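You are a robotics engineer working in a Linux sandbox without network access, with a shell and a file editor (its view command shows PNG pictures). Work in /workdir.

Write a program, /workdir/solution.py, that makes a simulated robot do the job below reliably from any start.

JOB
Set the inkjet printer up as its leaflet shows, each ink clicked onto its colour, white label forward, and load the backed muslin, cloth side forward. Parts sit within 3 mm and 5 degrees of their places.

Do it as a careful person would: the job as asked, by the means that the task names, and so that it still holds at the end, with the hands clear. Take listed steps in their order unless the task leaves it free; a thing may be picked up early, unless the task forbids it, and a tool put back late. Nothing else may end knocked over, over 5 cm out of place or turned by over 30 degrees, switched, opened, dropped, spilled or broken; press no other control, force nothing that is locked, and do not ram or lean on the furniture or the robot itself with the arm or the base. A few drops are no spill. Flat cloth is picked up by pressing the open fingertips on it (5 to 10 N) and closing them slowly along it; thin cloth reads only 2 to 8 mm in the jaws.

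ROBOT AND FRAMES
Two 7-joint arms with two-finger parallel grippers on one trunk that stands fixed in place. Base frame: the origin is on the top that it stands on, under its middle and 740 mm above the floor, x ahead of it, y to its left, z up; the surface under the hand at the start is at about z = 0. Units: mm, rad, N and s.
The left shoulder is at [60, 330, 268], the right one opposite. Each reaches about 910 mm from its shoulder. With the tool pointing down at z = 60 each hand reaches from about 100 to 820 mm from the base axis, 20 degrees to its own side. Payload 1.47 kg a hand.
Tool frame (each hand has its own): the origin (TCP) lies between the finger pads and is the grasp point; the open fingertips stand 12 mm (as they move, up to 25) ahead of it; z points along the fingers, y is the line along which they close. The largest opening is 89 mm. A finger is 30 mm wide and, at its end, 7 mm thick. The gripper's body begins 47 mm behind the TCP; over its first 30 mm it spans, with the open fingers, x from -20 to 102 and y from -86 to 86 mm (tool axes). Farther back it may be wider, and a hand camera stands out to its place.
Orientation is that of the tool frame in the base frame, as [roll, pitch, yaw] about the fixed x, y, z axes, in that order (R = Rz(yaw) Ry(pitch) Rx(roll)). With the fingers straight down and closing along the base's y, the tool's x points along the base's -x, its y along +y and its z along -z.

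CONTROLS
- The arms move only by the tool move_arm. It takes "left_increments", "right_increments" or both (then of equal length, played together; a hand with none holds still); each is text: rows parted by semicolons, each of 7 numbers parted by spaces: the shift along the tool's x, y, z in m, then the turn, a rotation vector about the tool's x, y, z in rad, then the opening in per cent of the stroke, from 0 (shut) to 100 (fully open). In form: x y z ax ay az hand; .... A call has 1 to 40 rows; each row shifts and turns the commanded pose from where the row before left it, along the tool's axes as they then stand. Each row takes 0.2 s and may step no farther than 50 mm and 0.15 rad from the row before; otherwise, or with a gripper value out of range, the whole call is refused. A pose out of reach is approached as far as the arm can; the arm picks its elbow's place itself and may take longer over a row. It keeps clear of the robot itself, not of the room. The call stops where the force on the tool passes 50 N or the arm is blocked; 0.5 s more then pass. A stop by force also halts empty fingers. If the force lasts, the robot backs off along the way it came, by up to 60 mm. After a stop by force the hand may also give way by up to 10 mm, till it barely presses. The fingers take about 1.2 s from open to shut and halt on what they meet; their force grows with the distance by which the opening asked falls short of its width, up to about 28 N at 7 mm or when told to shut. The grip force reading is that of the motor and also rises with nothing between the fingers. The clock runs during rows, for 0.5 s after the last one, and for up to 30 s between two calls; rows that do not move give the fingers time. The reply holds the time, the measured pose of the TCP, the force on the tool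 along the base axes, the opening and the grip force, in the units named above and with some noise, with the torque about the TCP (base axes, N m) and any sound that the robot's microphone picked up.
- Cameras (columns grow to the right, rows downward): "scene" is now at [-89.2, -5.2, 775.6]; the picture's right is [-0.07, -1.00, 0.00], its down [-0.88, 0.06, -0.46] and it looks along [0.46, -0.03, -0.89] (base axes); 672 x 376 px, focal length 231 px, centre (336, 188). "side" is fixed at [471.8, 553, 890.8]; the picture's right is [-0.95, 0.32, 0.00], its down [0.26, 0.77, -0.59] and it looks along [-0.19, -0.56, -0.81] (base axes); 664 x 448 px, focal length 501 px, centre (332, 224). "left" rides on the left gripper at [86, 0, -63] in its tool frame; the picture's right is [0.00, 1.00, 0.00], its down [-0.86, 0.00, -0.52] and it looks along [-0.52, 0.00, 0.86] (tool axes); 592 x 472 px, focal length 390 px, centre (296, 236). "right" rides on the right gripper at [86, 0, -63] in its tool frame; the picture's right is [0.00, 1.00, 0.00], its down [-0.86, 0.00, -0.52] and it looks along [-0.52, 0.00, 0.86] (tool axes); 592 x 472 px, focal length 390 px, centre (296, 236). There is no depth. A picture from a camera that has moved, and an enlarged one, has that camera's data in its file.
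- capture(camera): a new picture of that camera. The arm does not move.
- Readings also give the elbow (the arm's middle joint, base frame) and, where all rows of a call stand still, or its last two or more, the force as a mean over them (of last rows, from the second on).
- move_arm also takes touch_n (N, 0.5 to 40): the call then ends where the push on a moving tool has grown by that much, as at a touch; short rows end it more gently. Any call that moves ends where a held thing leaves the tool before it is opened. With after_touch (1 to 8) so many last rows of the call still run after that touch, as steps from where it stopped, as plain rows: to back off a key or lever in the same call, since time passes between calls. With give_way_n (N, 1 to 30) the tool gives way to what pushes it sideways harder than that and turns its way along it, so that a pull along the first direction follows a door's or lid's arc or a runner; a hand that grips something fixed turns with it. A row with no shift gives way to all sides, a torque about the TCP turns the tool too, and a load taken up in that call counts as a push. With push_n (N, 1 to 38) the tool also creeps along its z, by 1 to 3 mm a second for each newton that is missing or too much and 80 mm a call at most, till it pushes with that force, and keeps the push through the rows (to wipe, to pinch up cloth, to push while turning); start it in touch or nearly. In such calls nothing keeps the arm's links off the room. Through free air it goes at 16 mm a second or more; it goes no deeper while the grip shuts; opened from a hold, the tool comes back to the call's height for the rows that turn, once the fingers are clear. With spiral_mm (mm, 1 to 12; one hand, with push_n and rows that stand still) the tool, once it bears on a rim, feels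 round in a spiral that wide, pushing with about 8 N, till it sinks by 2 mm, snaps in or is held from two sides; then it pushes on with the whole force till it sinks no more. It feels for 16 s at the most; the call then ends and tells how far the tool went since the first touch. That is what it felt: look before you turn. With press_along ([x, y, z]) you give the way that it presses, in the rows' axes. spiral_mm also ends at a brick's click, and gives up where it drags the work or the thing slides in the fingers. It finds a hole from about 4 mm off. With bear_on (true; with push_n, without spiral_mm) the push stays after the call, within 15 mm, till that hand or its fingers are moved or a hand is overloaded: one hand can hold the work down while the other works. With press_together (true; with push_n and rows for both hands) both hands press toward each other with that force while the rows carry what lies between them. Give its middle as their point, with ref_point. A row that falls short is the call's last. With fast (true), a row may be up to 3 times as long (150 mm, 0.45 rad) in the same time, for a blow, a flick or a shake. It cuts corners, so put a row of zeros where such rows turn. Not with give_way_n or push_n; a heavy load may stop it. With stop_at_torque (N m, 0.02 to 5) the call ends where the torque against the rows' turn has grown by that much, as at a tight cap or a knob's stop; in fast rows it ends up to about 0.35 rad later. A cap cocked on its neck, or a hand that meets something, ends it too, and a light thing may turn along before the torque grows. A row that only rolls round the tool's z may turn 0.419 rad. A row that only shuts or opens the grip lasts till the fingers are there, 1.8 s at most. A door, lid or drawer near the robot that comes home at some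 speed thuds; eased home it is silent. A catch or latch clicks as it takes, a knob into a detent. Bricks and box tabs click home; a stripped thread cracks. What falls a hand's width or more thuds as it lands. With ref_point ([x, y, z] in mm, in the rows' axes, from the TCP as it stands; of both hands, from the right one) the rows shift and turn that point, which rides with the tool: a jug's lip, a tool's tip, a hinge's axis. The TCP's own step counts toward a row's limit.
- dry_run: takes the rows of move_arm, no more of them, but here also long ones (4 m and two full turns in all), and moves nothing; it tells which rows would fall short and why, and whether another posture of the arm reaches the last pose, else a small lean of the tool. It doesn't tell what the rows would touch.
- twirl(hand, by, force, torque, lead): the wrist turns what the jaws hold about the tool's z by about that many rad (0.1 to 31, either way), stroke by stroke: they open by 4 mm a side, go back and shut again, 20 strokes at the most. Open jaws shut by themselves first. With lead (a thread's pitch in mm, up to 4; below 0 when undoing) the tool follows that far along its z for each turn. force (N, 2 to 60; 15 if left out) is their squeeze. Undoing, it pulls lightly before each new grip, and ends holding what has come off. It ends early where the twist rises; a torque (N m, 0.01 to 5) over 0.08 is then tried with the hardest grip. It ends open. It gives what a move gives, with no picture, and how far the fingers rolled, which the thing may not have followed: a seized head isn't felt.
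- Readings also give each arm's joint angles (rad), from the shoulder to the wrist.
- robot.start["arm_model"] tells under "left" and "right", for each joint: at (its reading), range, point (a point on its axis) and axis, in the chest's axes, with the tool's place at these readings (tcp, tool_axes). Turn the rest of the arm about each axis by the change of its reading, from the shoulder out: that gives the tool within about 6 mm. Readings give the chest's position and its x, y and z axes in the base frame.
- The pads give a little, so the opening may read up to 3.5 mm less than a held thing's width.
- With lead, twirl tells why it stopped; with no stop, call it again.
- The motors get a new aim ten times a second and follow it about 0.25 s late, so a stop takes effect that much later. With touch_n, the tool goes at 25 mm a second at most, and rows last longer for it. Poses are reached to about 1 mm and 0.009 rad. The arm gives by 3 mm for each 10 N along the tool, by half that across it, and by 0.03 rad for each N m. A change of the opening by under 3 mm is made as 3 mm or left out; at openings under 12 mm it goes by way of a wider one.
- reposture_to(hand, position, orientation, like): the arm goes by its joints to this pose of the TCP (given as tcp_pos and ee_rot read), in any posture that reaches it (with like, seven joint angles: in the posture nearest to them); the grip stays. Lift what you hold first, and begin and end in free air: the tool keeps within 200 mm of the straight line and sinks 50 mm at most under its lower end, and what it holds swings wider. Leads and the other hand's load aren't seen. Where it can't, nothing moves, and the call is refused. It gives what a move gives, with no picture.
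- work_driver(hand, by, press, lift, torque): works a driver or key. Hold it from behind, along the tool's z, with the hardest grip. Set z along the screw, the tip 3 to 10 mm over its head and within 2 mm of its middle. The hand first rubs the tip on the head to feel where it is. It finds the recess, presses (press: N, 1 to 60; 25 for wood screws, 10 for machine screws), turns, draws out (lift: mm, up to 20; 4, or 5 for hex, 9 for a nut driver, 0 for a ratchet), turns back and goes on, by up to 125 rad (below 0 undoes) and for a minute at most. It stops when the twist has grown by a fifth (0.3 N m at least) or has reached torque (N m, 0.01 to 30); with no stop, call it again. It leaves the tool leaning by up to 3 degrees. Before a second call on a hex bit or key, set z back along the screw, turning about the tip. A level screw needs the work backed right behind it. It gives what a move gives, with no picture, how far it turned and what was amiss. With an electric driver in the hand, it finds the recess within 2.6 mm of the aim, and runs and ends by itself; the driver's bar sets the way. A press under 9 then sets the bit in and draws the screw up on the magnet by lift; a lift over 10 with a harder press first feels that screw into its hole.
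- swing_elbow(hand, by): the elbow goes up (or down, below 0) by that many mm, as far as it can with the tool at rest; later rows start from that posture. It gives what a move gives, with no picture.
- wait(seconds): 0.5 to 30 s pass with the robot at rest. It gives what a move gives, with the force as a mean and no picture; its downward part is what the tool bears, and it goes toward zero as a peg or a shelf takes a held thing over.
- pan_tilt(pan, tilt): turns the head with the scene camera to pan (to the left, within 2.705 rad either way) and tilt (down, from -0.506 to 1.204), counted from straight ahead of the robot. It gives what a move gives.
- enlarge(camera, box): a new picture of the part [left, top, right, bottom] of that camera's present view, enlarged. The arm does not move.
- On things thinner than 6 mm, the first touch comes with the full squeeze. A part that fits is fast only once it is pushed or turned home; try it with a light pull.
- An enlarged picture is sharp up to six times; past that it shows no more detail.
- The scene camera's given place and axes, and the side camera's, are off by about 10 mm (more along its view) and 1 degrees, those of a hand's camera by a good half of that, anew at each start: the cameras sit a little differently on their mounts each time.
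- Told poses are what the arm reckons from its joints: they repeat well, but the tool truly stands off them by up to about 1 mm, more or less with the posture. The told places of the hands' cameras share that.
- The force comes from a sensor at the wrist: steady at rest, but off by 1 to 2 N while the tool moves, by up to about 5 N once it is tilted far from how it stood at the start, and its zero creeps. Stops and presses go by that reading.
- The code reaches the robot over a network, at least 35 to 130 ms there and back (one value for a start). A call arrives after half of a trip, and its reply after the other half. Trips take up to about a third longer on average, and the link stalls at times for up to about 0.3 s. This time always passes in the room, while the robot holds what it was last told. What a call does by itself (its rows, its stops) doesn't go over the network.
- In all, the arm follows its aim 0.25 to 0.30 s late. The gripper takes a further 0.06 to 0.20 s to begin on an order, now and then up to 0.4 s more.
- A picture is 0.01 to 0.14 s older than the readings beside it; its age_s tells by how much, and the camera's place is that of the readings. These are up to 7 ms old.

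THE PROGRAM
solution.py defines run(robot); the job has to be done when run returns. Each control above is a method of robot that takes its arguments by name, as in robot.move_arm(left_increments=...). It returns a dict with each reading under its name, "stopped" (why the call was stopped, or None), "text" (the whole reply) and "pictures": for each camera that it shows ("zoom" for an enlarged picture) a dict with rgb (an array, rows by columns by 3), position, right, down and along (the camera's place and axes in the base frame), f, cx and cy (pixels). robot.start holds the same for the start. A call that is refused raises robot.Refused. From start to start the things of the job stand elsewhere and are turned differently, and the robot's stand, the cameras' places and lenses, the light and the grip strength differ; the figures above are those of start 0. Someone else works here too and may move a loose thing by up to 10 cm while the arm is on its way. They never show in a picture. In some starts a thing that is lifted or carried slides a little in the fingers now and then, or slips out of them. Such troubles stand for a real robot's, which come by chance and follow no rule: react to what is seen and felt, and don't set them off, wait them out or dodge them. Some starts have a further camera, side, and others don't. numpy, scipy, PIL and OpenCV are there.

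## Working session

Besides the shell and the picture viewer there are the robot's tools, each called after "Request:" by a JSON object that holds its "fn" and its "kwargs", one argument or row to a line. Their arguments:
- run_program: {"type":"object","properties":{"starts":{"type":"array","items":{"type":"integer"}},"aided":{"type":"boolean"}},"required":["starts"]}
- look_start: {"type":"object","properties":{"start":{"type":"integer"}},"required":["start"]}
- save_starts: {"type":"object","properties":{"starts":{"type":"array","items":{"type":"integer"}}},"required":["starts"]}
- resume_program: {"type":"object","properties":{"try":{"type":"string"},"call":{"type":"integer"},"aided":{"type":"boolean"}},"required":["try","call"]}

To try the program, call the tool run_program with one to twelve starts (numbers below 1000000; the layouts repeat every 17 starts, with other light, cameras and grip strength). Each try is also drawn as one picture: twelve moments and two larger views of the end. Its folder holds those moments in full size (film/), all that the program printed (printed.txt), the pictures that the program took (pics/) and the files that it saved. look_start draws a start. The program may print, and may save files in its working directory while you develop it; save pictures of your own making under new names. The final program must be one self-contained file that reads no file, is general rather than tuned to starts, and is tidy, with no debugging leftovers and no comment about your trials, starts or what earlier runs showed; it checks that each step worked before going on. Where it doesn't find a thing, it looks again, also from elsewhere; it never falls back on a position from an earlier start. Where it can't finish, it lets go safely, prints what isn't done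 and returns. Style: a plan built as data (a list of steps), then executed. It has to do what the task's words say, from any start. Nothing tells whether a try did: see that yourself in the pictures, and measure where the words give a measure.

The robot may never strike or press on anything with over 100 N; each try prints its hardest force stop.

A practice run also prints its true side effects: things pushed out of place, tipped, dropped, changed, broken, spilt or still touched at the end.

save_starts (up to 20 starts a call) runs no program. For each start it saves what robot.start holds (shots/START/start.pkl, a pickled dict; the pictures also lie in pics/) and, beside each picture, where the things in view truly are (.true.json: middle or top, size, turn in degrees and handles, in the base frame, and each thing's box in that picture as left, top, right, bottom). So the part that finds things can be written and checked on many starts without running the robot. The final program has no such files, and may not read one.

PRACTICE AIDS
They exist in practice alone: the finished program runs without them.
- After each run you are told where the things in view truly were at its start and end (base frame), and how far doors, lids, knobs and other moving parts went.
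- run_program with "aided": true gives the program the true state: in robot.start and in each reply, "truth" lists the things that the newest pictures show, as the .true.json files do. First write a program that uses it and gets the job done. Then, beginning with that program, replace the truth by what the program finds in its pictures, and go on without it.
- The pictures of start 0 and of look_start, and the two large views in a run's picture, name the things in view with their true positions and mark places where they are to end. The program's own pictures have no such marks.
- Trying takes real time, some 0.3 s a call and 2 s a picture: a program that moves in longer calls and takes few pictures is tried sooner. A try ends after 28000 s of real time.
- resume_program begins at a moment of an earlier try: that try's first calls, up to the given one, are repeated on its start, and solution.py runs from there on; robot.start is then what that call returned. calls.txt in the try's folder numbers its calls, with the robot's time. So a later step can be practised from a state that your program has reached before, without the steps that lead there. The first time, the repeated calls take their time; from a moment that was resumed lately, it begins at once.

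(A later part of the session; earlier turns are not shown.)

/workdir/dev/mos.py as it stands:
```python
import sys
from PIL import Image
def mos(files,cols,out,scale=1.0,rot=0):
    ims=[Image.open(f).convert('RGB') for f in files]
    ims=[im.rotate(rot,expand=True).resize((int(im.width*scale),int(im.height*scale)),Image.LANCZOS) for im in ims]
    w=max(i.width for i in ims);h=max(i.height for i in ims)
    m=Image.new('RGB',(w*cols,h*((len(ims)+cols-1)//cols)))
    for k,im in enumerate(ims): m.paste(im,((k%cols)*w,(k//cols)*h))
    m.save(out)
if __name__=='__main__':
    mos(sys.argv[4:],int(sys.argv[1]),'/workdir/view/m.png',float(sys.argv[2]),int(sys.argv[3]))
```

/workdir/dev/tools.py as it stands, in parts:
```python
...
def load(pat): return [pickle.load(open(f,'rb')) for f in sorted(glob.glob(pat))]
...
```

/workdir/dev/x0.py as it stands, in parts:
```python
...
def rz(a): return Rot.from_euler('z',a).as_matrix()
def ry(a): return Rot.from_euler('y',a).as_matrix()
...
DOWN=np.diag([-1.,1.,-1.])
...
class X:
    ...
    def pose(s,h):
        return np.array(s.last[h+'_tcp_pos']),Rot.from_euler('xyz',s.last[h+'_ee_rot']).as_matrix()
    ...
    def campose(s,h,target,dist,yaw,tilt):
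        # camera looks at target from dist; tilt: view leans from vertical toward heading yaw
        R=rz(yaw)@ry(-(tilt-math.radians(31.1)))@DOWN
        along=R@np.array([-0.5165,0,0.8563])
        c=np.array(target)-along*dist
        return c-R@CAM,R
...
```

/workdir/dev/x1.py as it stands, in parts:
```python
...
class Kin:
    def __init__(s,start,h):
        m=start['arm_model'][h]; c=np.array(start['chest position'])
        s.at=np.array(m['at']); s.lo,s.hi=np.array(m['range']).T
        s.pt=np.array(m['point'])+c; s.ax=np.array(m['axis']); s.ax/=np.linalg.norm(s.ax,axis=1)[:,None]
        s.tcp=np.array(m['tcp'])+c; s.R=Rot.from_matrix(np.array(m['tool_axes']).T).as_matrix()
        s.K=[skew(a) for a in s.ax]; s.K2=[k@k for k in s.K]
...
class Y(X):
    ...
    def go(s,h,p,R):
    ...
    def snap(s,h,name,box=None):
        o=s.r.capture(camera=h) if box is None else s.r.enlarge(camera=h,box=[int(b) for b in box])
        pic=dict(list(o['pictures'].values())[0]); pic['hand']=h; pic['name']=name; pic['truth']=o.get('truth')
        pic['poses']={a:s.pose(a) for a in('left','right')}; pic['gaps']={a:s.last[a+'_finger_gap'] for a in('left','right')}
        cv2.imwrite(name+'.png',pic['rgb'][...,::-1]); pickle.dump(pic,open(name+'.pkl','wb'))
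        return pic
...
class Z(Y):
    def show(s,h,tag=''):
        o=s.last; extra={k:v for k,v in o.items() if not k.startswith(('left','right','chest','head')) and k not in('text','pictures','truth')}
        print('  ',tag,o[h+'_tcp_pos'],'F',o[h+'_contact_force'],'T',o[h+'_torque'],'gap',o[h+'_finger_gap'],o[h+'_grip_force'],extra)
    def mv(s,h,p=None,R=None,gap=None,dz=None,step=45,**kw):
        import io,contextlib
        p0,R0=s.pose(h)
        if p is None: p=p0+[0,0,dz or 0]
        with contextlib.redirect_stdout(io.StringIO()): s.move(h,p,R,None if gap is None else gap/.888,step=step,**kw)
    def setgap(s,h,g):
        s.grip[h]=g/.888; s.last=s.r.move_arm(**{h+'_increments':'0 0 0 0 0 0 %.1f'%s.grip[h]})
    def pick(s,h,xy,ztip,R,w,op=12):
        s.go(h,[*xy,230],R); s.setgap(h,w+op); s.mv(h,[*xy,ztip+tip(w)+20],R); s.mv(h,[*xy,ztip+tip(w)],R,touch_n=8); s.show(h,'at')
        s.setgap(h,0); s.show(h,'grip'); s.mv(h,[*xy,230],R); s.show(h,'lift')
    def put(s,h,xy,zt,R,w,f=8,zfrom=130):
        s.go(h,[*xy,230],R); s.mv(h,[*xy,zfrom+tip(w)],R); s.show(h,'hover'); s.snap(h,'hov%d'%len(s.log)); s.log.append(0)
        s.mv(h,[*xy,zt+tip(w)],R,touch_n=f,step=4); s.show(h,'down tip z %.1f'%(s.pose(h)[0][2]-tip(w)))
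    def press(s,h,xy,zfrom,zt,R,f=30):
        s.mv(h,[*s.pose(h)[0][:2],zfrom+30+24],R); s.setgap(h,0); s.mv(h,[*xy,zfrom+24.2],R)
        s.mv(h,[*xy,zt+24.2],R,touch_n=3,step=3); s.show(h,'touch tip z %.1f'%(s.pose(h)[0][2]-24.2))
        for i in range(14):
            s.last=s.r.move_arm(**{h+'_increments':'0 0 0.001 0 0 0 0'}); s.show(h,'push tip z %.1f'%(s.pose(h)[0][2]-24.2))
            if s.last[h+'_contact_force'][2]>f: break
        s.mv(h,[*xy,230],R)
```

View /workdir/view/m.png

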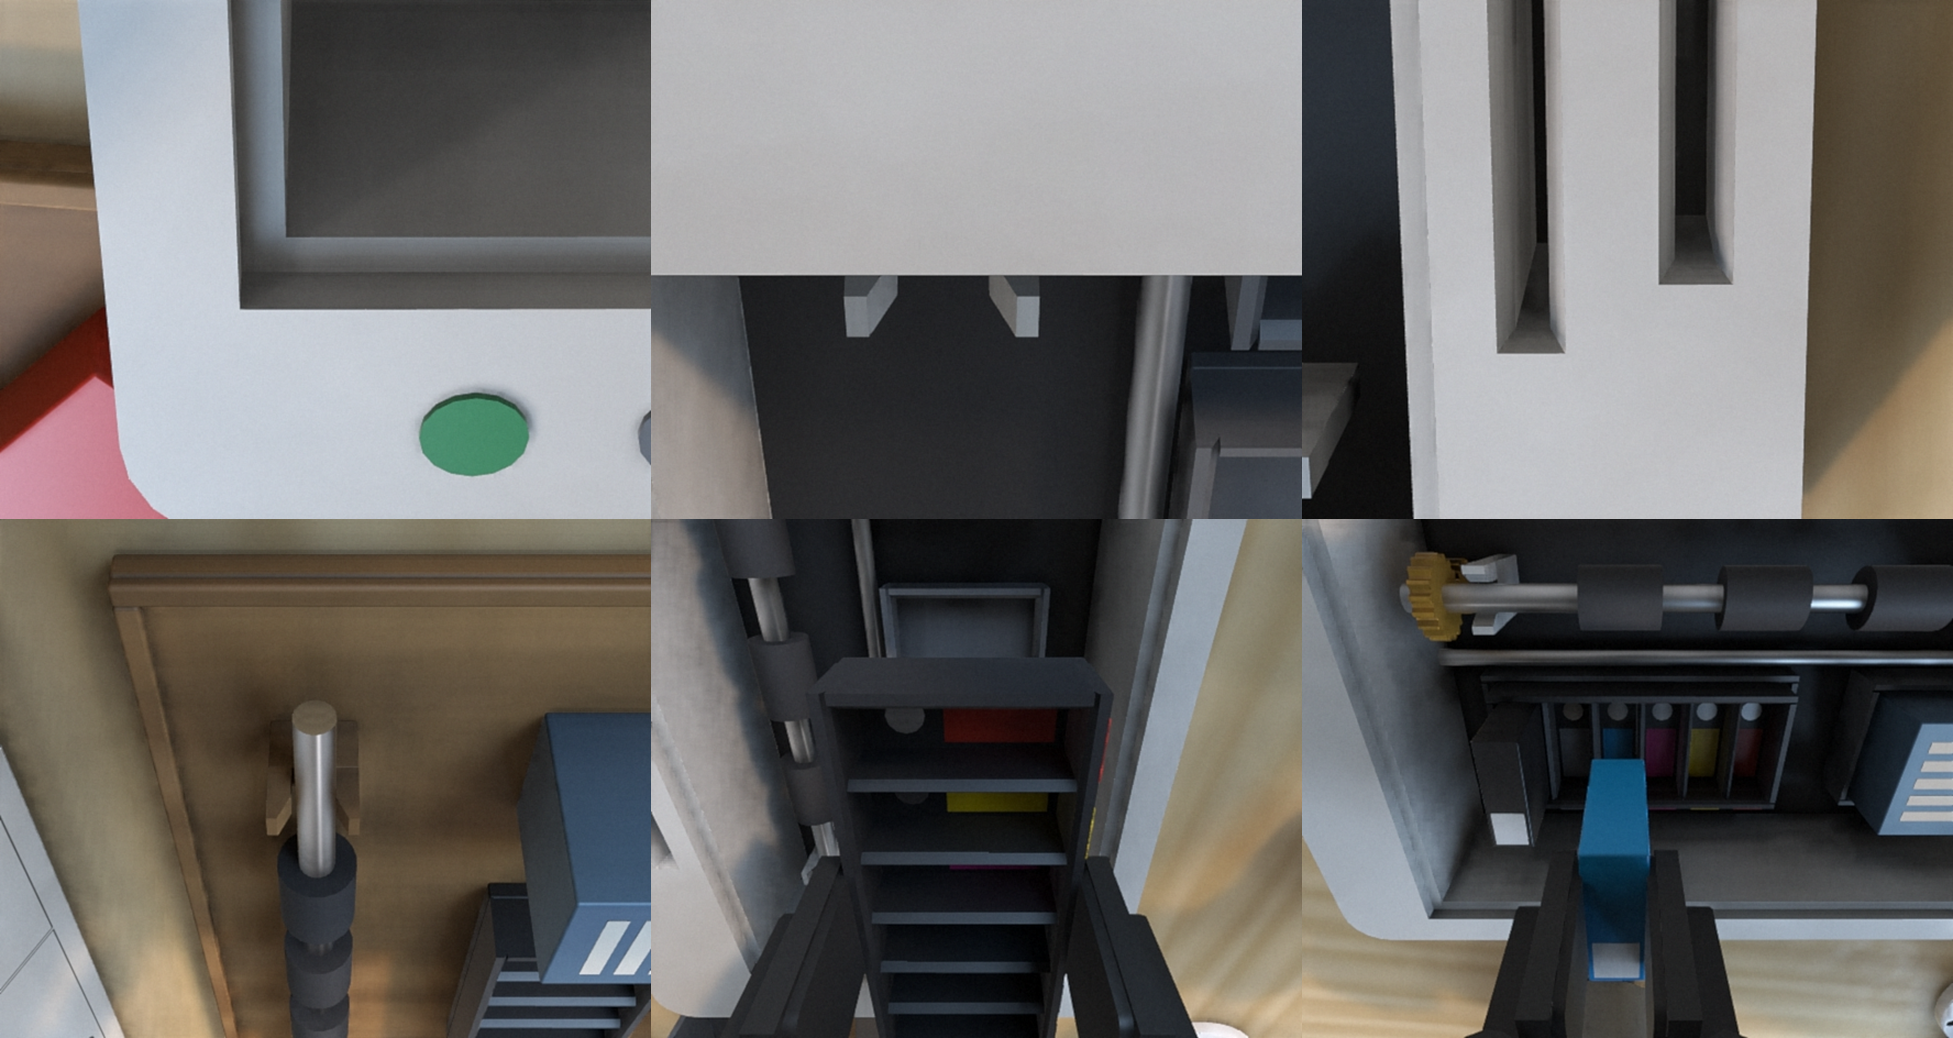

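```bash
cd /workdir; tail -14 runs/006_start2/calls.txt | tr '\n' ';'; grep -m1 -o "stopped in row[^}]*" runs/006_start2/printed.txt; cat > solution.py <<'EOF'
import sys; sys.path.insert(0,'/workdir/dev')
from x1 import *
def run(robot):
    print([k for k in robot.start])
    if 'arm_model' not in robot.start: robot.start['arm_model']=pickle.load(open('/workdir/shots/2/start.pkl','rb'))['arm_model']
    x=Z(robot); a=math.radians(-84.58); P=lambda u,v:(rz(a)@[u,v,0])[:2]+[320.6,-27.1]; r=math.radians
    h='right'; x.grip[h]=0;R=rz(a+r(-90))@DOWN
    for i in range(12):
        x.last=robot.move_arm(**{h+'_increments':'0 0 0.001 0 0 0 0'}); x.show(h,'push tip z %.1f'%(x.pose(h)[0][2]-24.2))
        if x.last[h+'_contact_force'][2]>44 or 'sound' in x.last['text']: print(x.last['text']); break
    x.mv(h,[*P(-44,-36),130],R); x.mv(h,[*P(-80,-36),130],R); x.mv(h,[*P(-80,-36),100],R,touch_n=3,step=4); x.show(h,'touch')
    x.last=robot.move_arm(right_increments=';'.join(['0 0 0 0 0 0 0']*8),push_n=38); x.show(h,'push_n'); print(x.last['text'])
    x.mv(h,[*P(-80,-36),230],R)
    def view(h,name,t,d,yaw,tilt,zoom=1):
        p,R=x.campose(h,t,d,r(yaw),r(tilt))
        if x.go(h,p,R):
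            x.snap(h,name,None if zoom==1 else [296-296/zoom,236-236/zoom,296+296/zoom,236+236/zoom])
    x.setgap(h,88.8)
    view('right','done',[321,-27,60],300,180,5,1.5)
    x.go('right',[220,-490,400],rz(r(135))@DOWN)
    # cover
    h='left'
    x.pick(h,(282,272),12,rz(r(-91+180))@DOWN,12); R=rz(a+math.pi)@DOWN
    x.put(h,P(0,-17),90,R,12); x.setgap(h,25); x.mv(h,dz=100); x.snap(h,'cover')
    # support, tilted grip at the corner
    R=rz(r(89))@ry(r(-30))@DOWN; c=np.array([445.,269,0])+rz(r(89))@[-42,0,96]-R[:,2]*18
    x.go(h,c-R[:,2]*120,R); x.setgap(h,18); x.mv(h,c,R,touch_n=6); x.show(h,'at'); x.setgap(h,0); x.show(h,'grip'); x.mv(h,dz=40,step=10); x.mv(h,dz=120); x.show(h,'lift'); x.snap(h,'supp_own')
    R2=rz(a+math.pi)@ry(r(-30))@DOWN; c2=np.array([*P(0,84),0])+rz(a+math.pi)@[-42,0,96-6+95]-R2[:,2]*18
    x.go(h,c2+[0,0,70],R2); x.mv(h,c2+[0,0,25],R2)
    view('right','supp',[*P(0,84),150],330,a*57.3+90,65,2)
    x.snap(h,'supp_own2')
    x.mv(h,c2+[0,0,-50],R2,touch_n=8,step=4); x.show(h,'down %.1f'%(x.pose(h)[0][2]-c2[2]))
    for i in range(6):
        x.last=robot.move_arm(**{h+'_increments':'%f 0 %f 0 0 0 0'%tuple((R2.T@[0,0,-.001])[[0,2]])}); x.show(h,'push %.1f'%(x.pose(h)[0][2]-c2[2]))
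    x.mv(h,dz=0); x.setgap(h,16); x.mv(h,x.pose(h)[0]-R2[:,2]*80); x.snap('right','supp2',[148,118,444,354])
    x.pick(h,(400,270),138,rz(r(89))@DOWN,1); R=rz(a+math.pi)@DOWN
    x.go(h,[*P(0,64),310],R); x.mv(h,[*P(0,64),95+132+24+15],R); x.snap(h,'sheet_own'); x.snap('right','sheet',[98,58,494,374])
    x.mv(h,[*P(0,64),95+132+24-70],R,touch_n=4,step=4); x.show(h,'down %.1f'%(x.pose(h)[0][2]-95-132-24)); x.setgap(h,10); x.mv(h,dz=60); x.snap('right','sheet2',[98,58,494,374])
EOF
```

```text
174 225.4 s move_arm;175 226.6 s move_arm;176 228.1 s reposture_to;177 230.3 s move_arm;178 230.4 s enlarge;179 232.5 s reposture_to;180 233.3 s move_arm;181 233.4 s enlarge;182 237.6 s reposture_to;183 238.5 s move_arm;184 238.6 s enlarge;185 241.0 s reposture_to;186 241.8 s move_arm;187 241.9 s enlarge;stopped in row 21 (right hand): the force on the tool changed by as much as was asked; the commanded pose now lies on the row's line, as far along as the tool got", 'time_s': 60.2, 'stopped in row 21 (right hand)': "the force on the tool changed by as much as was asked; the commanded pose now lies on the row's line, as far along as the tool got"
```

Request:
{"fn": "resume_program", "kwargs": {
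  "try": "006_start2",
  "call": 174,
  "aided": true
}}

```text
start 2: the program ran to its end; ended at 320 s after 69 calls; force stops 0; side effects: none; picture: runs/007_start2/film.png
truly, at the start (base frame, mm): inkjet printer middle [321.0, -27.0, 48.0], turned -85.0 degrees; feed roller middle [440.0, -330.0, 22.0], turned -90.0 degrees; waste ink pad middle [370.0, -400.0, 28.0], turned -90.0 degrees; print head middle [370.0, -290.0, 17.0], turned -90.0 degrees; printer cover middle [282.0, 272.0, 16.0], turned -91.0 degrees; sheet support middle [445.0, 269.0, 59.0], turned -91.0 degrees; backed muslin sheet middle [397.0, 270.0, 80.0], turned -91.0 degrees; black ink cartridge middle [303.0, -260.0, 26.0], turned -90.0 degrees; grey ink cartridge middle [151.0, -414.0, 7.0], turned 4.0 degrees; blue ink cartridge middle [303.0, -330.0, 26.0], turned -90.0 degrees; pink ink cartridge middle [293.0, -474.0, 20.0], turned 95.0 degrees; yellow ink cartridge middle [257.0, -371.0, 13.0], turned -21.0 degrees; red ink cartridge middle [232.0, -258.0, 13.0], turned 82.0 degrees; printer leaflet middle [607.0, -331.0, 133.0], turned -92.0 degrees; ink tank board middle [335.0, -330.0, 15.0], turned -90.0 degrees; green t-shirt middle [326.0, -612.0, 32.0], its own corners (two of the hem, then the upper outer ends) [[331.0, -691.0, 1.0], [322.0, -619.0, 1.0], [424.0, -562.0, 1.0], [249.0, -667.0, 1.0]], the middle of its top edge [348.0, -528.0, 5.0], 20% lying open
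truly, at the end (base frame, mm): inkjet printer middle [321.0, -27.0, 48.0], turned -85.0 degrees; feed roller middle [343.0, -25.0, 66.0], turned -85.0 degrees; waste ink pad middle [292.0, -102.0, 56.0], turned -85.0 degrees; print head middle [282.0, 4.0, 48.0], turned -85.0 degrees; printer cover middle [304.0, -29.0, 100.0], turned -85.0 degrees; sheet support middle [403.0, -20.0, 121.0], turned -85.0 degrees; backed muslin sheet middle [438.0, -20.0, 67.0], turned -85.0 degrees; black ink cartridge middle [278.0, 49.0, 62.0], turned -85.0 degrees; grey ink cartridge middle [151.0, -414.0, 7.0], turned 4.0 degrees; blue ink cartridge middle [281.0, 13.0, 67.0], turned -84.0 degrees; pink ink cartridge middle [293.0, -474.0, 20.0], turned 95.0 degrees; yellow ink cartridge middle [257.0, -371.0, 13.0], turned -125.0 degrees; red ink cartridge middle [232.0, -258.0, 13.0], turned 151.0 degrees; printer cover board middle [343.0, 271.0, 17.0], turned -91.0 degrees; ink tank board middle [335.0, -330.0, 15.0], turned -90.0 degrees; printer leaflet middle [607.0, -331.0, 133.0], turned -92.0 degrees
212.52 -37.33 285.15] err [-0.52 -0.17 -0.45] [-0.99 -3.44  2.21] None dq [-0.01 -0.    0.02  0.    0.   -0.01 -0.01] [ 1.31 -0.69  0.11  2.59 -0.56  1.13 -1.62] 289.1
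   down -26.8 [409.9, -69.7, 173.8] F [0.0, 0.5, 0.2] T [-0.02, -0.02, 0.0] gap 4.1 25.5 {'stopped': "stopped in row 16 (left hand): the force on the tool changed by as much as was asked; the commanded pose now lies on the row's line, as far along as the tool got", 'time_s': 293.1, 'stopped in row 16 (left hand)': "the force on the tool changed by as much as was asked; the commanded pose now lies on the row's line, as far along as the tool got"}
   push -26.7 [409.7, -69.6, 173.9] F [0.1, 0.7, 1.9] T [0.24, 0.03, 0.03] gap 4.1 26.1 {'stopped': None, 'time_s': 294.0}
   push -26.9 [409.7, -69.8, 173.7] F [0.1, 0.3, 3.3] T [0.32, 0.06, 0.04] gap 4.1 25.9 {'stopped': None, 'time_s': 294.8}
   push -26.9 [409.9, -69.8, 173.7] F [-0.8, 2.3, 6.5] T [0.12, 0.09, 0.03] gap 4.1 25.2 {'stopped': None, 'time_s': 295.6}
   push -26.9 [410.0, -69.8, 173.7] F [-0.5, 1.3, 5.8] T [0.35, 0.06, 0.05] gap 4.1 25.8 {'stopped': None, 'time_s': 296.5}
   push -26.9 [410.2, -69.8, 173.7] F [-1.7, 3.4, 9.7] T [0.31, 0.16, 0.04] gap 4.1 26.0 {'stopped': None, 'time_s': 297.4}
   push -26.9 [410.0, -69.8, 173.7] F [-0.9, 3.0, 10.8] T [0.13, 0.09, 0.02] gap 4.1 25.9 {'stopped': None, 'time_s': 298.2}
go left [400 270 230] err [-0.5  0.2  0.1] [2.01 0.37 2.25] None dq [ 0.01 -0.   -0.    0.   -0.    0.    0.  ] [ 0.17 -0.42  0.    2.45  0.    1.12 -1.41] 305.3
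   at [400.4, 269.7, 162.7] F [0.3, 0.2, -0.2] T [-0.04, 0.03, 0.0] gap 12.7 0.1 {'stopped': None, 'time_s': 309.2}
   grip [400.0, 269.8, 162.7] F [-1.3, 0.1, 0.4] T [0.0, 0.24, 0.05] gap 1.5 23.9 {'stopped': None, 'time_s': 310.6}
   lift [400.0, 270.0, 230.3] F [0.4, 0.2, -0.1] T [-0.05, 0.05, 0.01] gap 1.3 24.1 {'stopped': None, 'time_s': 311.7}
go left [384.31 -21.05 310.  ] err [ 0.79 -0.65  0.7 ] [ 7.98 -9.87  3.16] None dq [-0.1   0.    0.11 -0.   -0.01  0.    0.01] [ 0.83 -0.01 -0.    1.81 -0.    1.34 -0.65] 313.4
   down -5.9 [386.6, -23.2, 245.1] F [4.4, 1.3, 0.7] T [0.02, -0.27, -0.04] gap 3.6 25.3 {'stopped': "stopped in row 9 (left hand): the force on the tool changed by as much as was asked; the commanded pose now lies on the row's line, as far along as the tool got", 'time_s': 316.9, 'stopped in row 9 (left hand)': "the force on the tool changed by as much as was asked; the commanded pose now lies on the row's line, as far along as the tool got"}
```

```bash
cd /workdir/runs/007_start2; grep -v -e '^go' -e '^left' -e '^right' -e '^chest' printed.txt | sed "s/{'stopped': None, //; s/T \[[^]]*\]//; s/'time_s': [0-9.]*}//" | cut -c1-260 | head -34; python3 ../../dev/mos.py 4 .85 0 done.png cover.png supp_own.png supp.png supp2.png sheet_own.png sheet.png sheet2.png
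```

```text
['stopped', 'text', 'time_s', 'left_tcp_pos', 'left_ee_rot', 'left_contact_force', 'left_torque', 'left_finger_gap', 'left_grip_force', 'left_joint angles', 'left_elbow', 'right_tcp_pos', 'right_ee_rot', 'right_contact_force', 'right_torque', 'right_finger_gap
   push tip z 87.0 [280.6, 16.6, 111.2] F [-7.9, -6.4, 28.4]  gap 0.0 22.7 
   push tip z 87.0 [280.6, 16.7, 111.2] F [-7.8, -6.3, 28.3]  gap 0.0 22.3 
   push tip z 86.9 [280.7, 16.8, 111.1] F [-9.0, -6.8, 32.1]  gap 0.0 23.0 
   push tip z 86.9 [280.8, 16.8, 111.1] F [-8.8, -6.3, 32.0]  gap 0.0 22.8 
   push tip z 86.9 [280.8, 16.8, 111.1] F [-9.4, -7.2, 34.0]  gap 0.0 22.7 
   push tip z 86.8 [280.9, 17.0, 111.0] F [-10.0, -8.0, 36.2]  gap 0.0 22.3 
   push tip z 86.7 [281.2, 17.1, 110.9] F [-10.5, -9.1, 38.7]  gap 0.0 22.7 
   push tip z 86.7 [281.2, 17.1, 110.9] F [-11.1, -10.2, 41.0]  gap 0.0 22.6 
   push tip z 86.6 [281.3, 17.1, 110.8] F [-11.6, -11.3, 43.2]  gap 0.0 22.8 
   push tip z 86.6 [281.3, 17.1, 110.8] F [-12.1, -12.0, 45.4]  gap 0.0 23.0 
time_s: 233.8
   touch [277.7, 48.7, 111.7] F [-0.1, 0.4, 0.7]  gap 0.0 22.8 {'stopped': "stopped in row 6 (right hand): the force on the tool changed by as much as was asked; the commanded pose now lies on the row's line, as far along as the tool got", 'time_s': 237.4, 'st
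   push_n [278.4, 50.3, 106.5] F [-7.8, -13.1, 38.1]  gap 0.0 22.0 'time_s': 239.7, 'heard': 'snap'}
time_s: 239.7
heard: snap
   at [282.3, 271.8, 36.6] F [0.6, 0.5, -0.4]  gap 23.9 0.0 
   grip [282.4, 271.6, 36.6] F [0.3, 0.5, 0.3]  gap 14.0 27.6 
   lift [281.8, 272.7, 229.9] F [0.2, 0.5, -1.4]  gap 14.0 28.0 
   hover [303.5, -29.2, 154.1] F [0.2, 0.0, -1.6]  gap 14.0 28.2 
   down tip z 97.7 [304.3, -28.6, 122.6] F [0.6, 0.1, -1.6]  gap 14.0 27.6 {'stopped': "stopped in row 10 (left hand): the force on the tool changed by as much as was asked; the commanded pose now lies on the row's line, as far along as the tool got", 'time_s'
   at [444.0, 218.1, 111.9] F [0.1, 0.6, -0.4]  gap 18.3 0.1 
   grip [444.6, 219.1, 111.8] F [-0.9, 0.2, 0.0]  gap 4.1 26.0 
   lift [444.4, 219.0, 271.6] F [0.6, 0.4, -0.9]  gap 4.1 26.2 
   down -26.8 [409.9, -69.7, 173.8] F [0.0, 0.5, 0.2]  gap 4.1 25.5 {'stopped': "stopped in row 16 (left hand): the force on the tool changed by as much as was asked; the commanded pose now lies on the row's line, as far along as the tool got", 'time_s': 293.1
   push -26.7 [409.7, -69.6, 173.9] F [0.1, 0.7, 1.9]  gap 4.1 26.1 
   push -26.9 [409.7, -69.8, 173.7] F [0.1, 0.3, 3.3]  gap 4.1 25.9 
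   push -26.9 [409.9, -69.8, 173.7] F [-0.8, 2.3, 6.5]  gap 4.1 25.2 
   push -26.9 [410.0, -69.8, 173.7] F [-0.5, 1.3, 5.8]  gap 4.1 25.8 
   push -26.9 [410.2, -69.8, 173.7] F [-1.7, 3.4, 9.7]  gap 4.1 26.0 
   push -26.9 [410.0, -69.8, 173.7] F [-0.9, 3.0, 10.8]  gap 4.1 25.9 
   at [400.4, 269.7, 162.7] F [0.3, 0.2, -0.2]  gap 12.7 0.1 
   grip [400.0, 269.8, 162.7] F [-1.3, 0.1, 0.4]  gap 1.5 23.9 
   lift [400.0, 270.0, 230.3] F [0.4, 0.2, -0.1]  gap 1.3 24.1 
```

View /workdir/view/m.png

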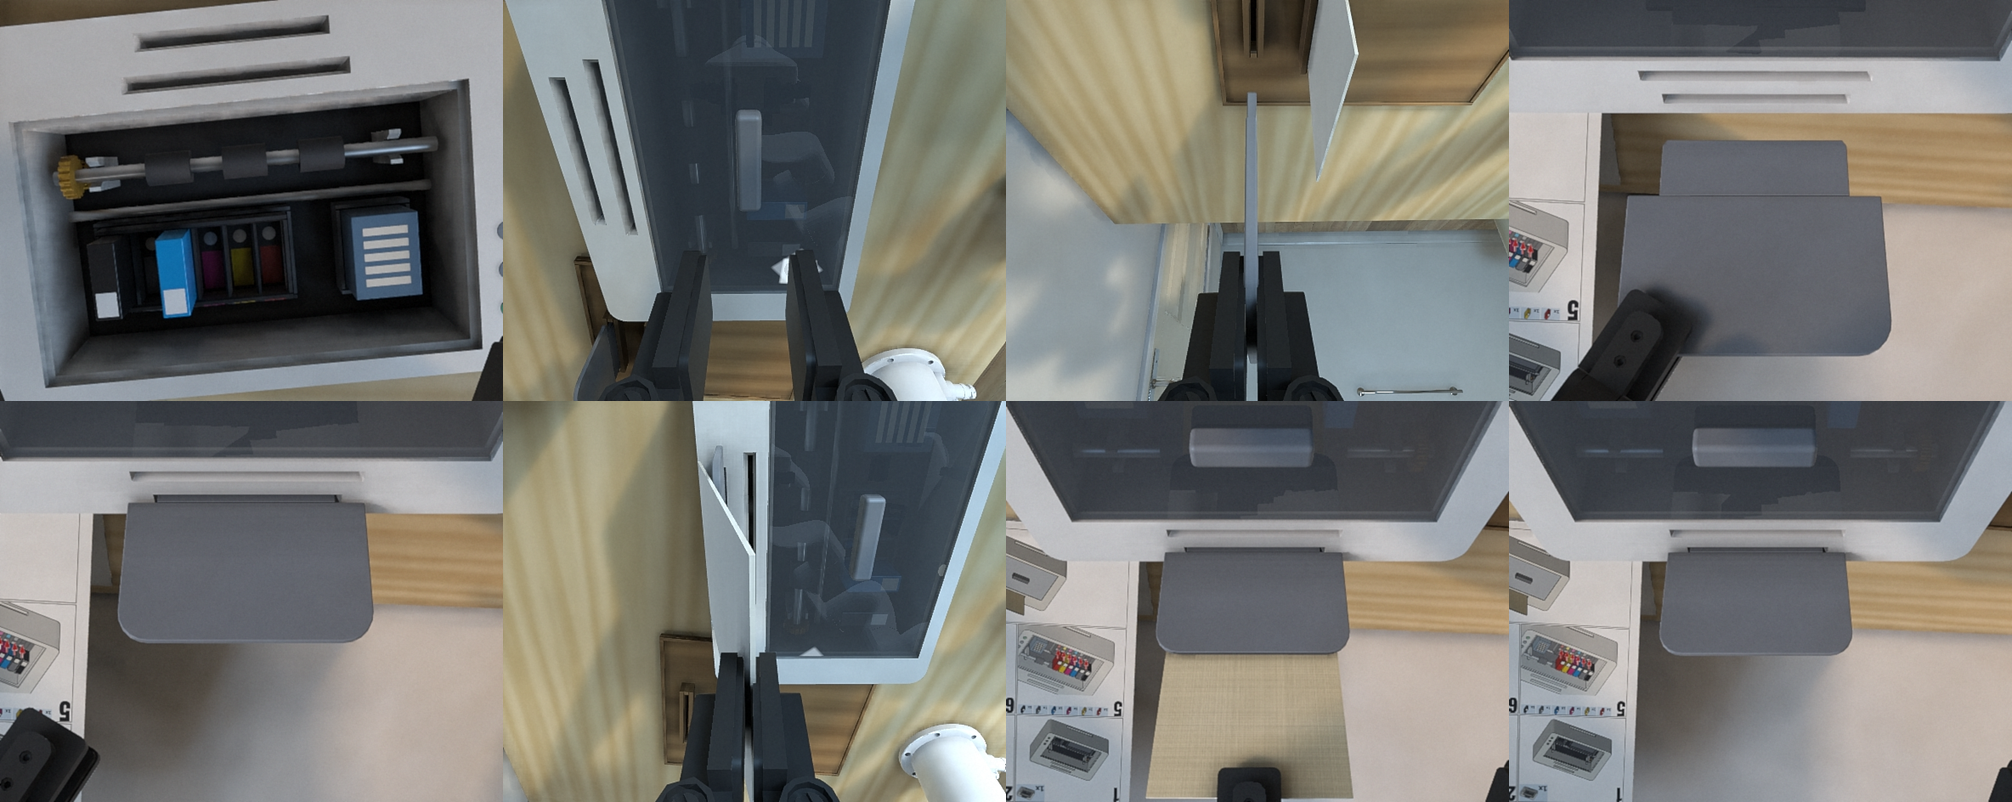

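View /workdir/runs/007_start2/film.png

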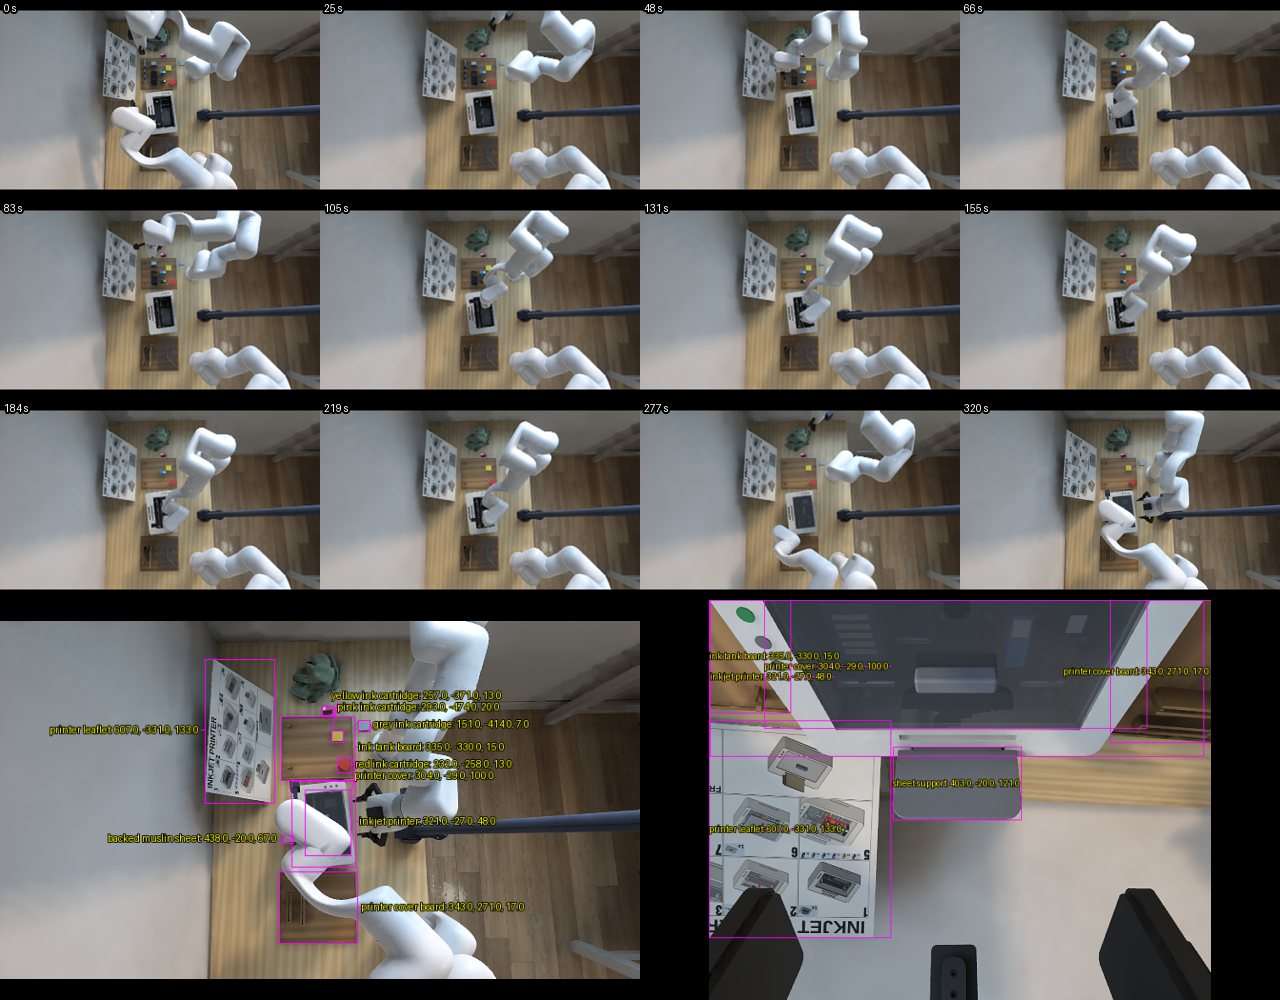

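```bash
cd /workdir; tr '\n' ';' < runs/007_start2/calls.txt | sed 's/ s / /g' | tail -c 1500
```

```text
6 move_arm;167 219.4 move_arm;168 220.3 move_arm;169 221.1 move_arm;170 222.0 move_arm;171 222.8 move_arm;172 223.7 move_arm;173 224.5 move_arm;174 225.4 move_arm;175 226.2 move_arm;176 227.1 move_arm;177 227.9 move_arm;178 228.7 move_arm;179 229.6 move_arm;180 230.4 move_arm;181 231.3 move_arm;182 232.1 move_arm;183 233.0 move_arm;184 233.8 move_arm;185 234.7 move_arm;186 235.7 move_arm;187 237.4 move_arm;188 239.7 move_arm;189 240.9 move_arm;190 243.2 move_arm;191 244.6 reposture_to;192 244.7 enlarge;193 247.6 reposture_to;194 250.1 reposture_to;195 251.7 move_arm;196 253.3 move_arm;197 254.8 move_arm;198 256.2 move_arm;199 257.9 move_arm;200 260.5 reposture_to;201 262.4 move_arm;202 262.5 capture;203 265.2 move_arm;204 266.5 move_arm;205 267.7 move_arm;206 267.8 capture;207 270.0 reposture_to;208 271.1 move_arm;209 276.5 move_arm;210 278.8 move_arm;211 280.4 move_arm;212 281.7 move_arm;213 281.8 capture;214 284.0 reposture_to;215 285.6 move_arm;216 289.1 reposture_to;217 289.2 enlarge;218 289.3 capture;219 293.1 move_arm;220 294.0 move_arm;221 294.8 move_arm;222 295.6 move_arm;223 296.5 move_arm;224 297.4 move_arm;225 298.2 move_arm;226 299.1 move_arm;227 301.3 move_arm;228 302.4 move_arm;229 302.5 enlarge;230 305.3 reposture_to;231 306.7 move_arm;232 307.8 move_arm;233 309.2 move_arm;234 310.6 move_arm;235 311.7 move_arm;236 313.4 reposture_to;237 314.3 move_arm;238 314.4 capture;239 314.5 enlarge;240 316.9 move_arm;241 318.9 move_arm;242 320.0 move_arm;243 320.1 enlarge;
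```

```bash
cd /workdir; cat > solution.py <<'EOF'
import sys; sys.path.insert(0,'/workdir/dev')
from x1 import *
def run(robot):
    if 'arm_model' not in robot.start: robot.start['arm_model']=pickle.load(open('/workdir/shots/2/start.pkl','rb'))['arm_model']
    x=Z(robot); a=math.radians(-84.58); P=lambda u,v:(rz(a)@[u,v,0])[:2]+[320.6,-27.1]; r=math.radians
    h='right'; x.grip[h]=0;R=rz(a+r(-90))@DOWN
    def push(h,f,n=4,g=0,**kw):
        x.last=robot.move_arm(**{h+'_increments':';'.join(['0 0 0 0 0 0 %f'%g]*n)},push_n=f,**kw); x.show(h,'push_n %d'%f)
    x.mv(h,[*P(-44,-36),130],R); x.mv(h,[*P(-44,-36),100],R,touch_n=3,step=4); x.show(h,'touch')
    for f in (10,20,28,33,38):
        push(h,f,give_way_n=1)
        if 'heard' in x.last: break
    x.mv(h,dz=60)
    for nm,u,v,z in(('roller',0,22,75),('pad',72,-36,78),('head',0,-36,59)):
        x.mv(h,[*P(u,v),135],R); x.mv(h,[*P(u,v),z+18],R,touch_n=3,step=4); x.show(h,nm); push(h,38,give_way_n=1); x.mv(h,dz=70)
    x.mv(h,dz=60)
    def view(h,name,t,d,yaw,tilt,zoom=1):
        p,R=x.campose(h,t,d,r(yaw),r(tilt))
        if x.go(h,p,R):
            x.snap(h,name,None if zoom==1 else [296-296/zoom,236-236/zoom,296+296/zoom,236+236/zoom])
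    x.setgap(h,88.8)
    x.go('right',[220,-490,400],rz(r(135))@DOWN)
    h='left'
    x.pick(h,(282,272),12,rz(r(-91+180))@DOWN,12); R=rz(a+math.pi)@DOWN
    x.put(h,P(0,-17),90,R,12); x.setgap(h,25); x.mv(h,dz=40); x.setgap(h,0); x.mv(h,dz=-40,touch_n=3,step=4); x.show(h,'cover'); push(h,30,give_way_n=1); x.mv(h,dz=100)
    R=rz(r(89))@ry(r(-30))@DOWN; c=np.array([445.,269,0])+rz(r(89))@[-42,0,96]-R[:,2]*18
    x.go(h,c-R[:,2]*120,R); x.setgap(h,18); x.mv(h,c,R,touch_n=6); x.show(h,'at'); x.setgap(h,0); x.show(h,'grip'); x.mv(h,dz=40,step=10); x.mv(h,dz=150); x.show(h,'lift')
    R2=rz(a+math.pi)@ry(r(-30))@DOWN; c2=np.array([*P(0,84),0])+rz(a+math.pi)@[-42,0,96-6+95]-R2[:,2]*18
    x.go(h,c2+[0,0,70],R2); x.mv(h,c2+[0,0,25],R2)
    x.mv(h,c2+[0,0,-50],R2,touch_n=8,step=4); x.show(h,'down %.1f'%(x.pose(h)[0][2]-c2[2]))
    x.setgap(h,16); x.mv(h,x.pose(h)[0]-R2[:,2]*80); R=rz(a+math.pi/2)@DOWN; x.mv(h,[*P(0,84),230],R); x.setgap(h,0); x.mv(h,dz=-50,touch_n=3,step=4); x.show(h,'supp top')
    for f in (10,20,30,38): push(h,f,give_way_n=1)
    x.mv(h,dz=60)
    R=rz(r(89))@DOWN
    x.go(h,[400,270,230],R); x.setgap(h,16); x.mv(h,[400,270,138+24.3],R); x.setgap(h,0); x.show(h,'grip'); x.mv(h,dz=190);R=rz(a+math.pi)@DOWN
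    x.go(h,[*P(0,64),350],R); x.mv(h,[*P(0,64),95+132+24+15],R); x.snap(h,'sheet_own')
    view('right','sheet',[*P(0,64),160],330,a*57.3+90,65,1.5)
    x.mv(h,[*P(0,64),95+132+24-70],R,touch_n=3,step=3); x.show(h,'down %.1f'%(x.pose(h)[0][2]-95-132-24.3)); x.setgap(h,10); x.mv(h,dz=60); x.snap('right','sheet2',[98,58,494,374]);x.snap(h,'sheet_own2')
EOF
```

```text
(no output)
```

Request:
{"fn": "resume_program", "kwargs": {
  "try": "007_start2",
  "call": 189,
  "aided": true
}}

```text
start 2: the program ran to its end; ended at 366 s after 71 calls; force stops 0; side effects: none; picture: runs/008_start2/film.png
truly, at the start (base frame, mm): inkjet printer middle [321.0, -27.0, 48.0], turned -85.0 degrees; feed roller middle [440.0, -330.0, 22.0], turned -90.0 degrees; waste ink pad middle [370.0, -400.0, 28.0], turned -90.0 degrees; print head middle [370.0, -290.0, 17.0], turned -90.0 degrees; printer cover middle [282.0, 272.0, 16.0], turned -91.0 degrees; sheet support middle [445.0, 269.0, 59.0], turned -91.0 degrees; backed muslin sheet middle [397.0, 270.0, 80.0], turned -91.0 degrees; black ink cartridge middle [303.0, -260.0, 26.0], turned -90.0 degrees; grey ink cartridge middle [151.0, -414.0, 7.0], turned 4.0 degrees; blue ink cartridge middle [303.0, -330.0, 26.0], turned -90.0 degrees; pink ink cartridge middle [293.0, -474.0, 20.0], turned 95.0 degrees; yellow ink cartridge middle [257.0, -371.0, 13.0], turned -21.0 degrees; red ink cartridge middle [232.0, -258.0, 13.0], turned 82.0 degrees; printer leaflet middle [607.0, -331.0, 133.0], turned -92.0 degrees; ink tank board middle [335.0, -330.0, 15.0], turned -90.0 degrees; green t-shirt middle [326.0, -612.0, 32.0], its own corners (two of the hem, then the upper outer ends) [[331.0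, -691.0, 1.0], [322.0, -619.0, 1.0], [424.0, -562.0, 1.0], [249.0, -667.0, 1.0]], the middle of its top edge [348.0, -528.0, 5.0], 20% lying open
truly, at the end (base frame, mm): inkjet printer middle [321.0, -27.0, 48.0], turned -85.0 degrees; feed roller middle [343.0, -25.0, 66.0], turned -85.0 degrees; waste ink pad middle [292.0, -103.0, 56.0], turned -85.0 degrees; print head middle [282.0, 4.0, 48.0], turned -85.0 degrees; printer cover middle [304.0, -28.0, 100.0], turned -85.0 degrees; sheet support middle [405.0, -18.0, 121.0], turned -85.0 degrees; backed muslin sheet middle [385.0, -23.0, 124.0], turned -85.0 degrees; black ink cartridge middle [277.0, 49.0, 62.0], turned -85.0 degrees; grey ink cartridge middle [151.0, -414.0, 7.0], turned 4.0 degrees; blue ink cartridge middle [281.0, 13.0, 62.0], turned -85.0 degrees; pink ink cartridge middle [293.0, -474.0, 20.0], turned 95.0 degrees; yellow ink cartridge middle [257.0, -371.0, 13.0], turned -125.0 degrees; red ink cartridge middle [232.0, -258.0, 13.0], turned 151.0 degrees; printer cover board middle [341.0, 271.0, 17.0], turned -91.0 degrees; ink tank board middle [335.0, -330.0, 15.0], turned -90.0 degrees; printer leaflet middle [607.0, -331.0, 133.0], turned -92.0 degrees
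4  1.94 -0.55] 319.7
   down -27.1 [409.2, -69.6, 173.5] F [0.5, 0.8, 0.2] T [0.01, -0.02, 0.03] gap 4.1 26.0 {'stopped': "stopped in row 16 (left hand): the force on the tool changed by as much as was asked; the commanded pose now lies on the row's line, as far along as the tool got", 'time_s': 325.3, 'stopped in row 16 (left hand)': "the force on the tool changed by as much as was asked; the commanded pose now lies on the row's line, as far along as the tool got"}
   supp top [404.4, -18.5, 196.8] F [0.1, 0.4, 0.6] T [-0.03, 0.02, 0.01] gap 0.0 22.6 {'stopped': "stopped in row 11 (left hand): the force on the tool changed by as much as was asked; the commanded pose now lies on the row's line, as far along as the tool got", 'time_s': 335.5, 'stopped in row 11 (left hand)': "the force on the tool changed by as much as was asked; the commanded pose now lies on the row's line, as far along as the tool got"}
   push_n 10 [405.5, -18.3, 196.8] F [-0.1, 1.8, 10.4] T [-0.01, 0.05, 0.02] gap 0.0 22.2 {'stopped': None, 'time_s': 336.9}
   push_n 20 [406.8, -17.8, 196.8] F [0.1, 1.2, 19.7] T [0.03, 0.08, 0.05] gap 0.0 22.1 {'stopped': None, 'time_s': 338.4}
   push_n 30 [407.3, -17.6, 196.8] F [-1.3, 1.3, 29.6] T [0.03, 0.09, 0.08] gap 0.0 22.3 {'stopped': None, 'time_s': 339.8}
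   push_n 38 [406.9, -17.7, 196.7] F [-0.9, 0.5, 37.6] T [0.0, 0.06, 0.02] gap 0.0 22.0 {'stopped': None, 'time_s': 341.3}
go left [400 270 230] err [-0.2  0.9 -0.4] [4.01 0.53 3.25] None dq [ 0.01 -0.   -0.01  0.   -0.01 -0.    0.01] [ 0.17 -0.42  0.    2.45  0.    1.12 -1.41] 344.3
   grip [399.4, 270.4, 162.2] F [-1.4, 0.7, 0.6] T [-0.07, 0.22, -0.02] gap 1.5 23.7 {'stopped': None, 'time_s': 347.9}
go left [384.31 -21.05 350.  ] err [-0.11  1.05  0.7 ] [1.95 0.59 0.2 ] None dq [-0.09 -0.    0.09 -0.   -0.    0.    0.  ] [ 0.83  0.   -0.    1.69 -0.    1.45 -0.65] 352.1
go right [192.61 -39.22 295.15] err [-0.01  0.32 -0.25] [-3.03  0.38  0.1 ] None dq [-0.02  0.    0.02  0.    0.01 -0.01 -0.01] [ 1.4  -0.7   0.11  2.57 -0.55  1.21 -1.57] 357.5
   down -44.7 [384.8, -22.4, 206.6] F [-0.1, 0.5, 0.5] T [-0.12, -0.01, 0.01] gap 1.3 23.3 {'stopped': "stopped in row 23 (left hand): the force on the tool changed by as much as was asked; the commanded pose now lies on the row's line, as far along as the tool got", 'time_s': 362.8, 'stopped in row 23 (left hand)': "the force on the tool changed by as much as was asked; the commanded pose now lies on the row's line, as far along as the tool got"}
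```

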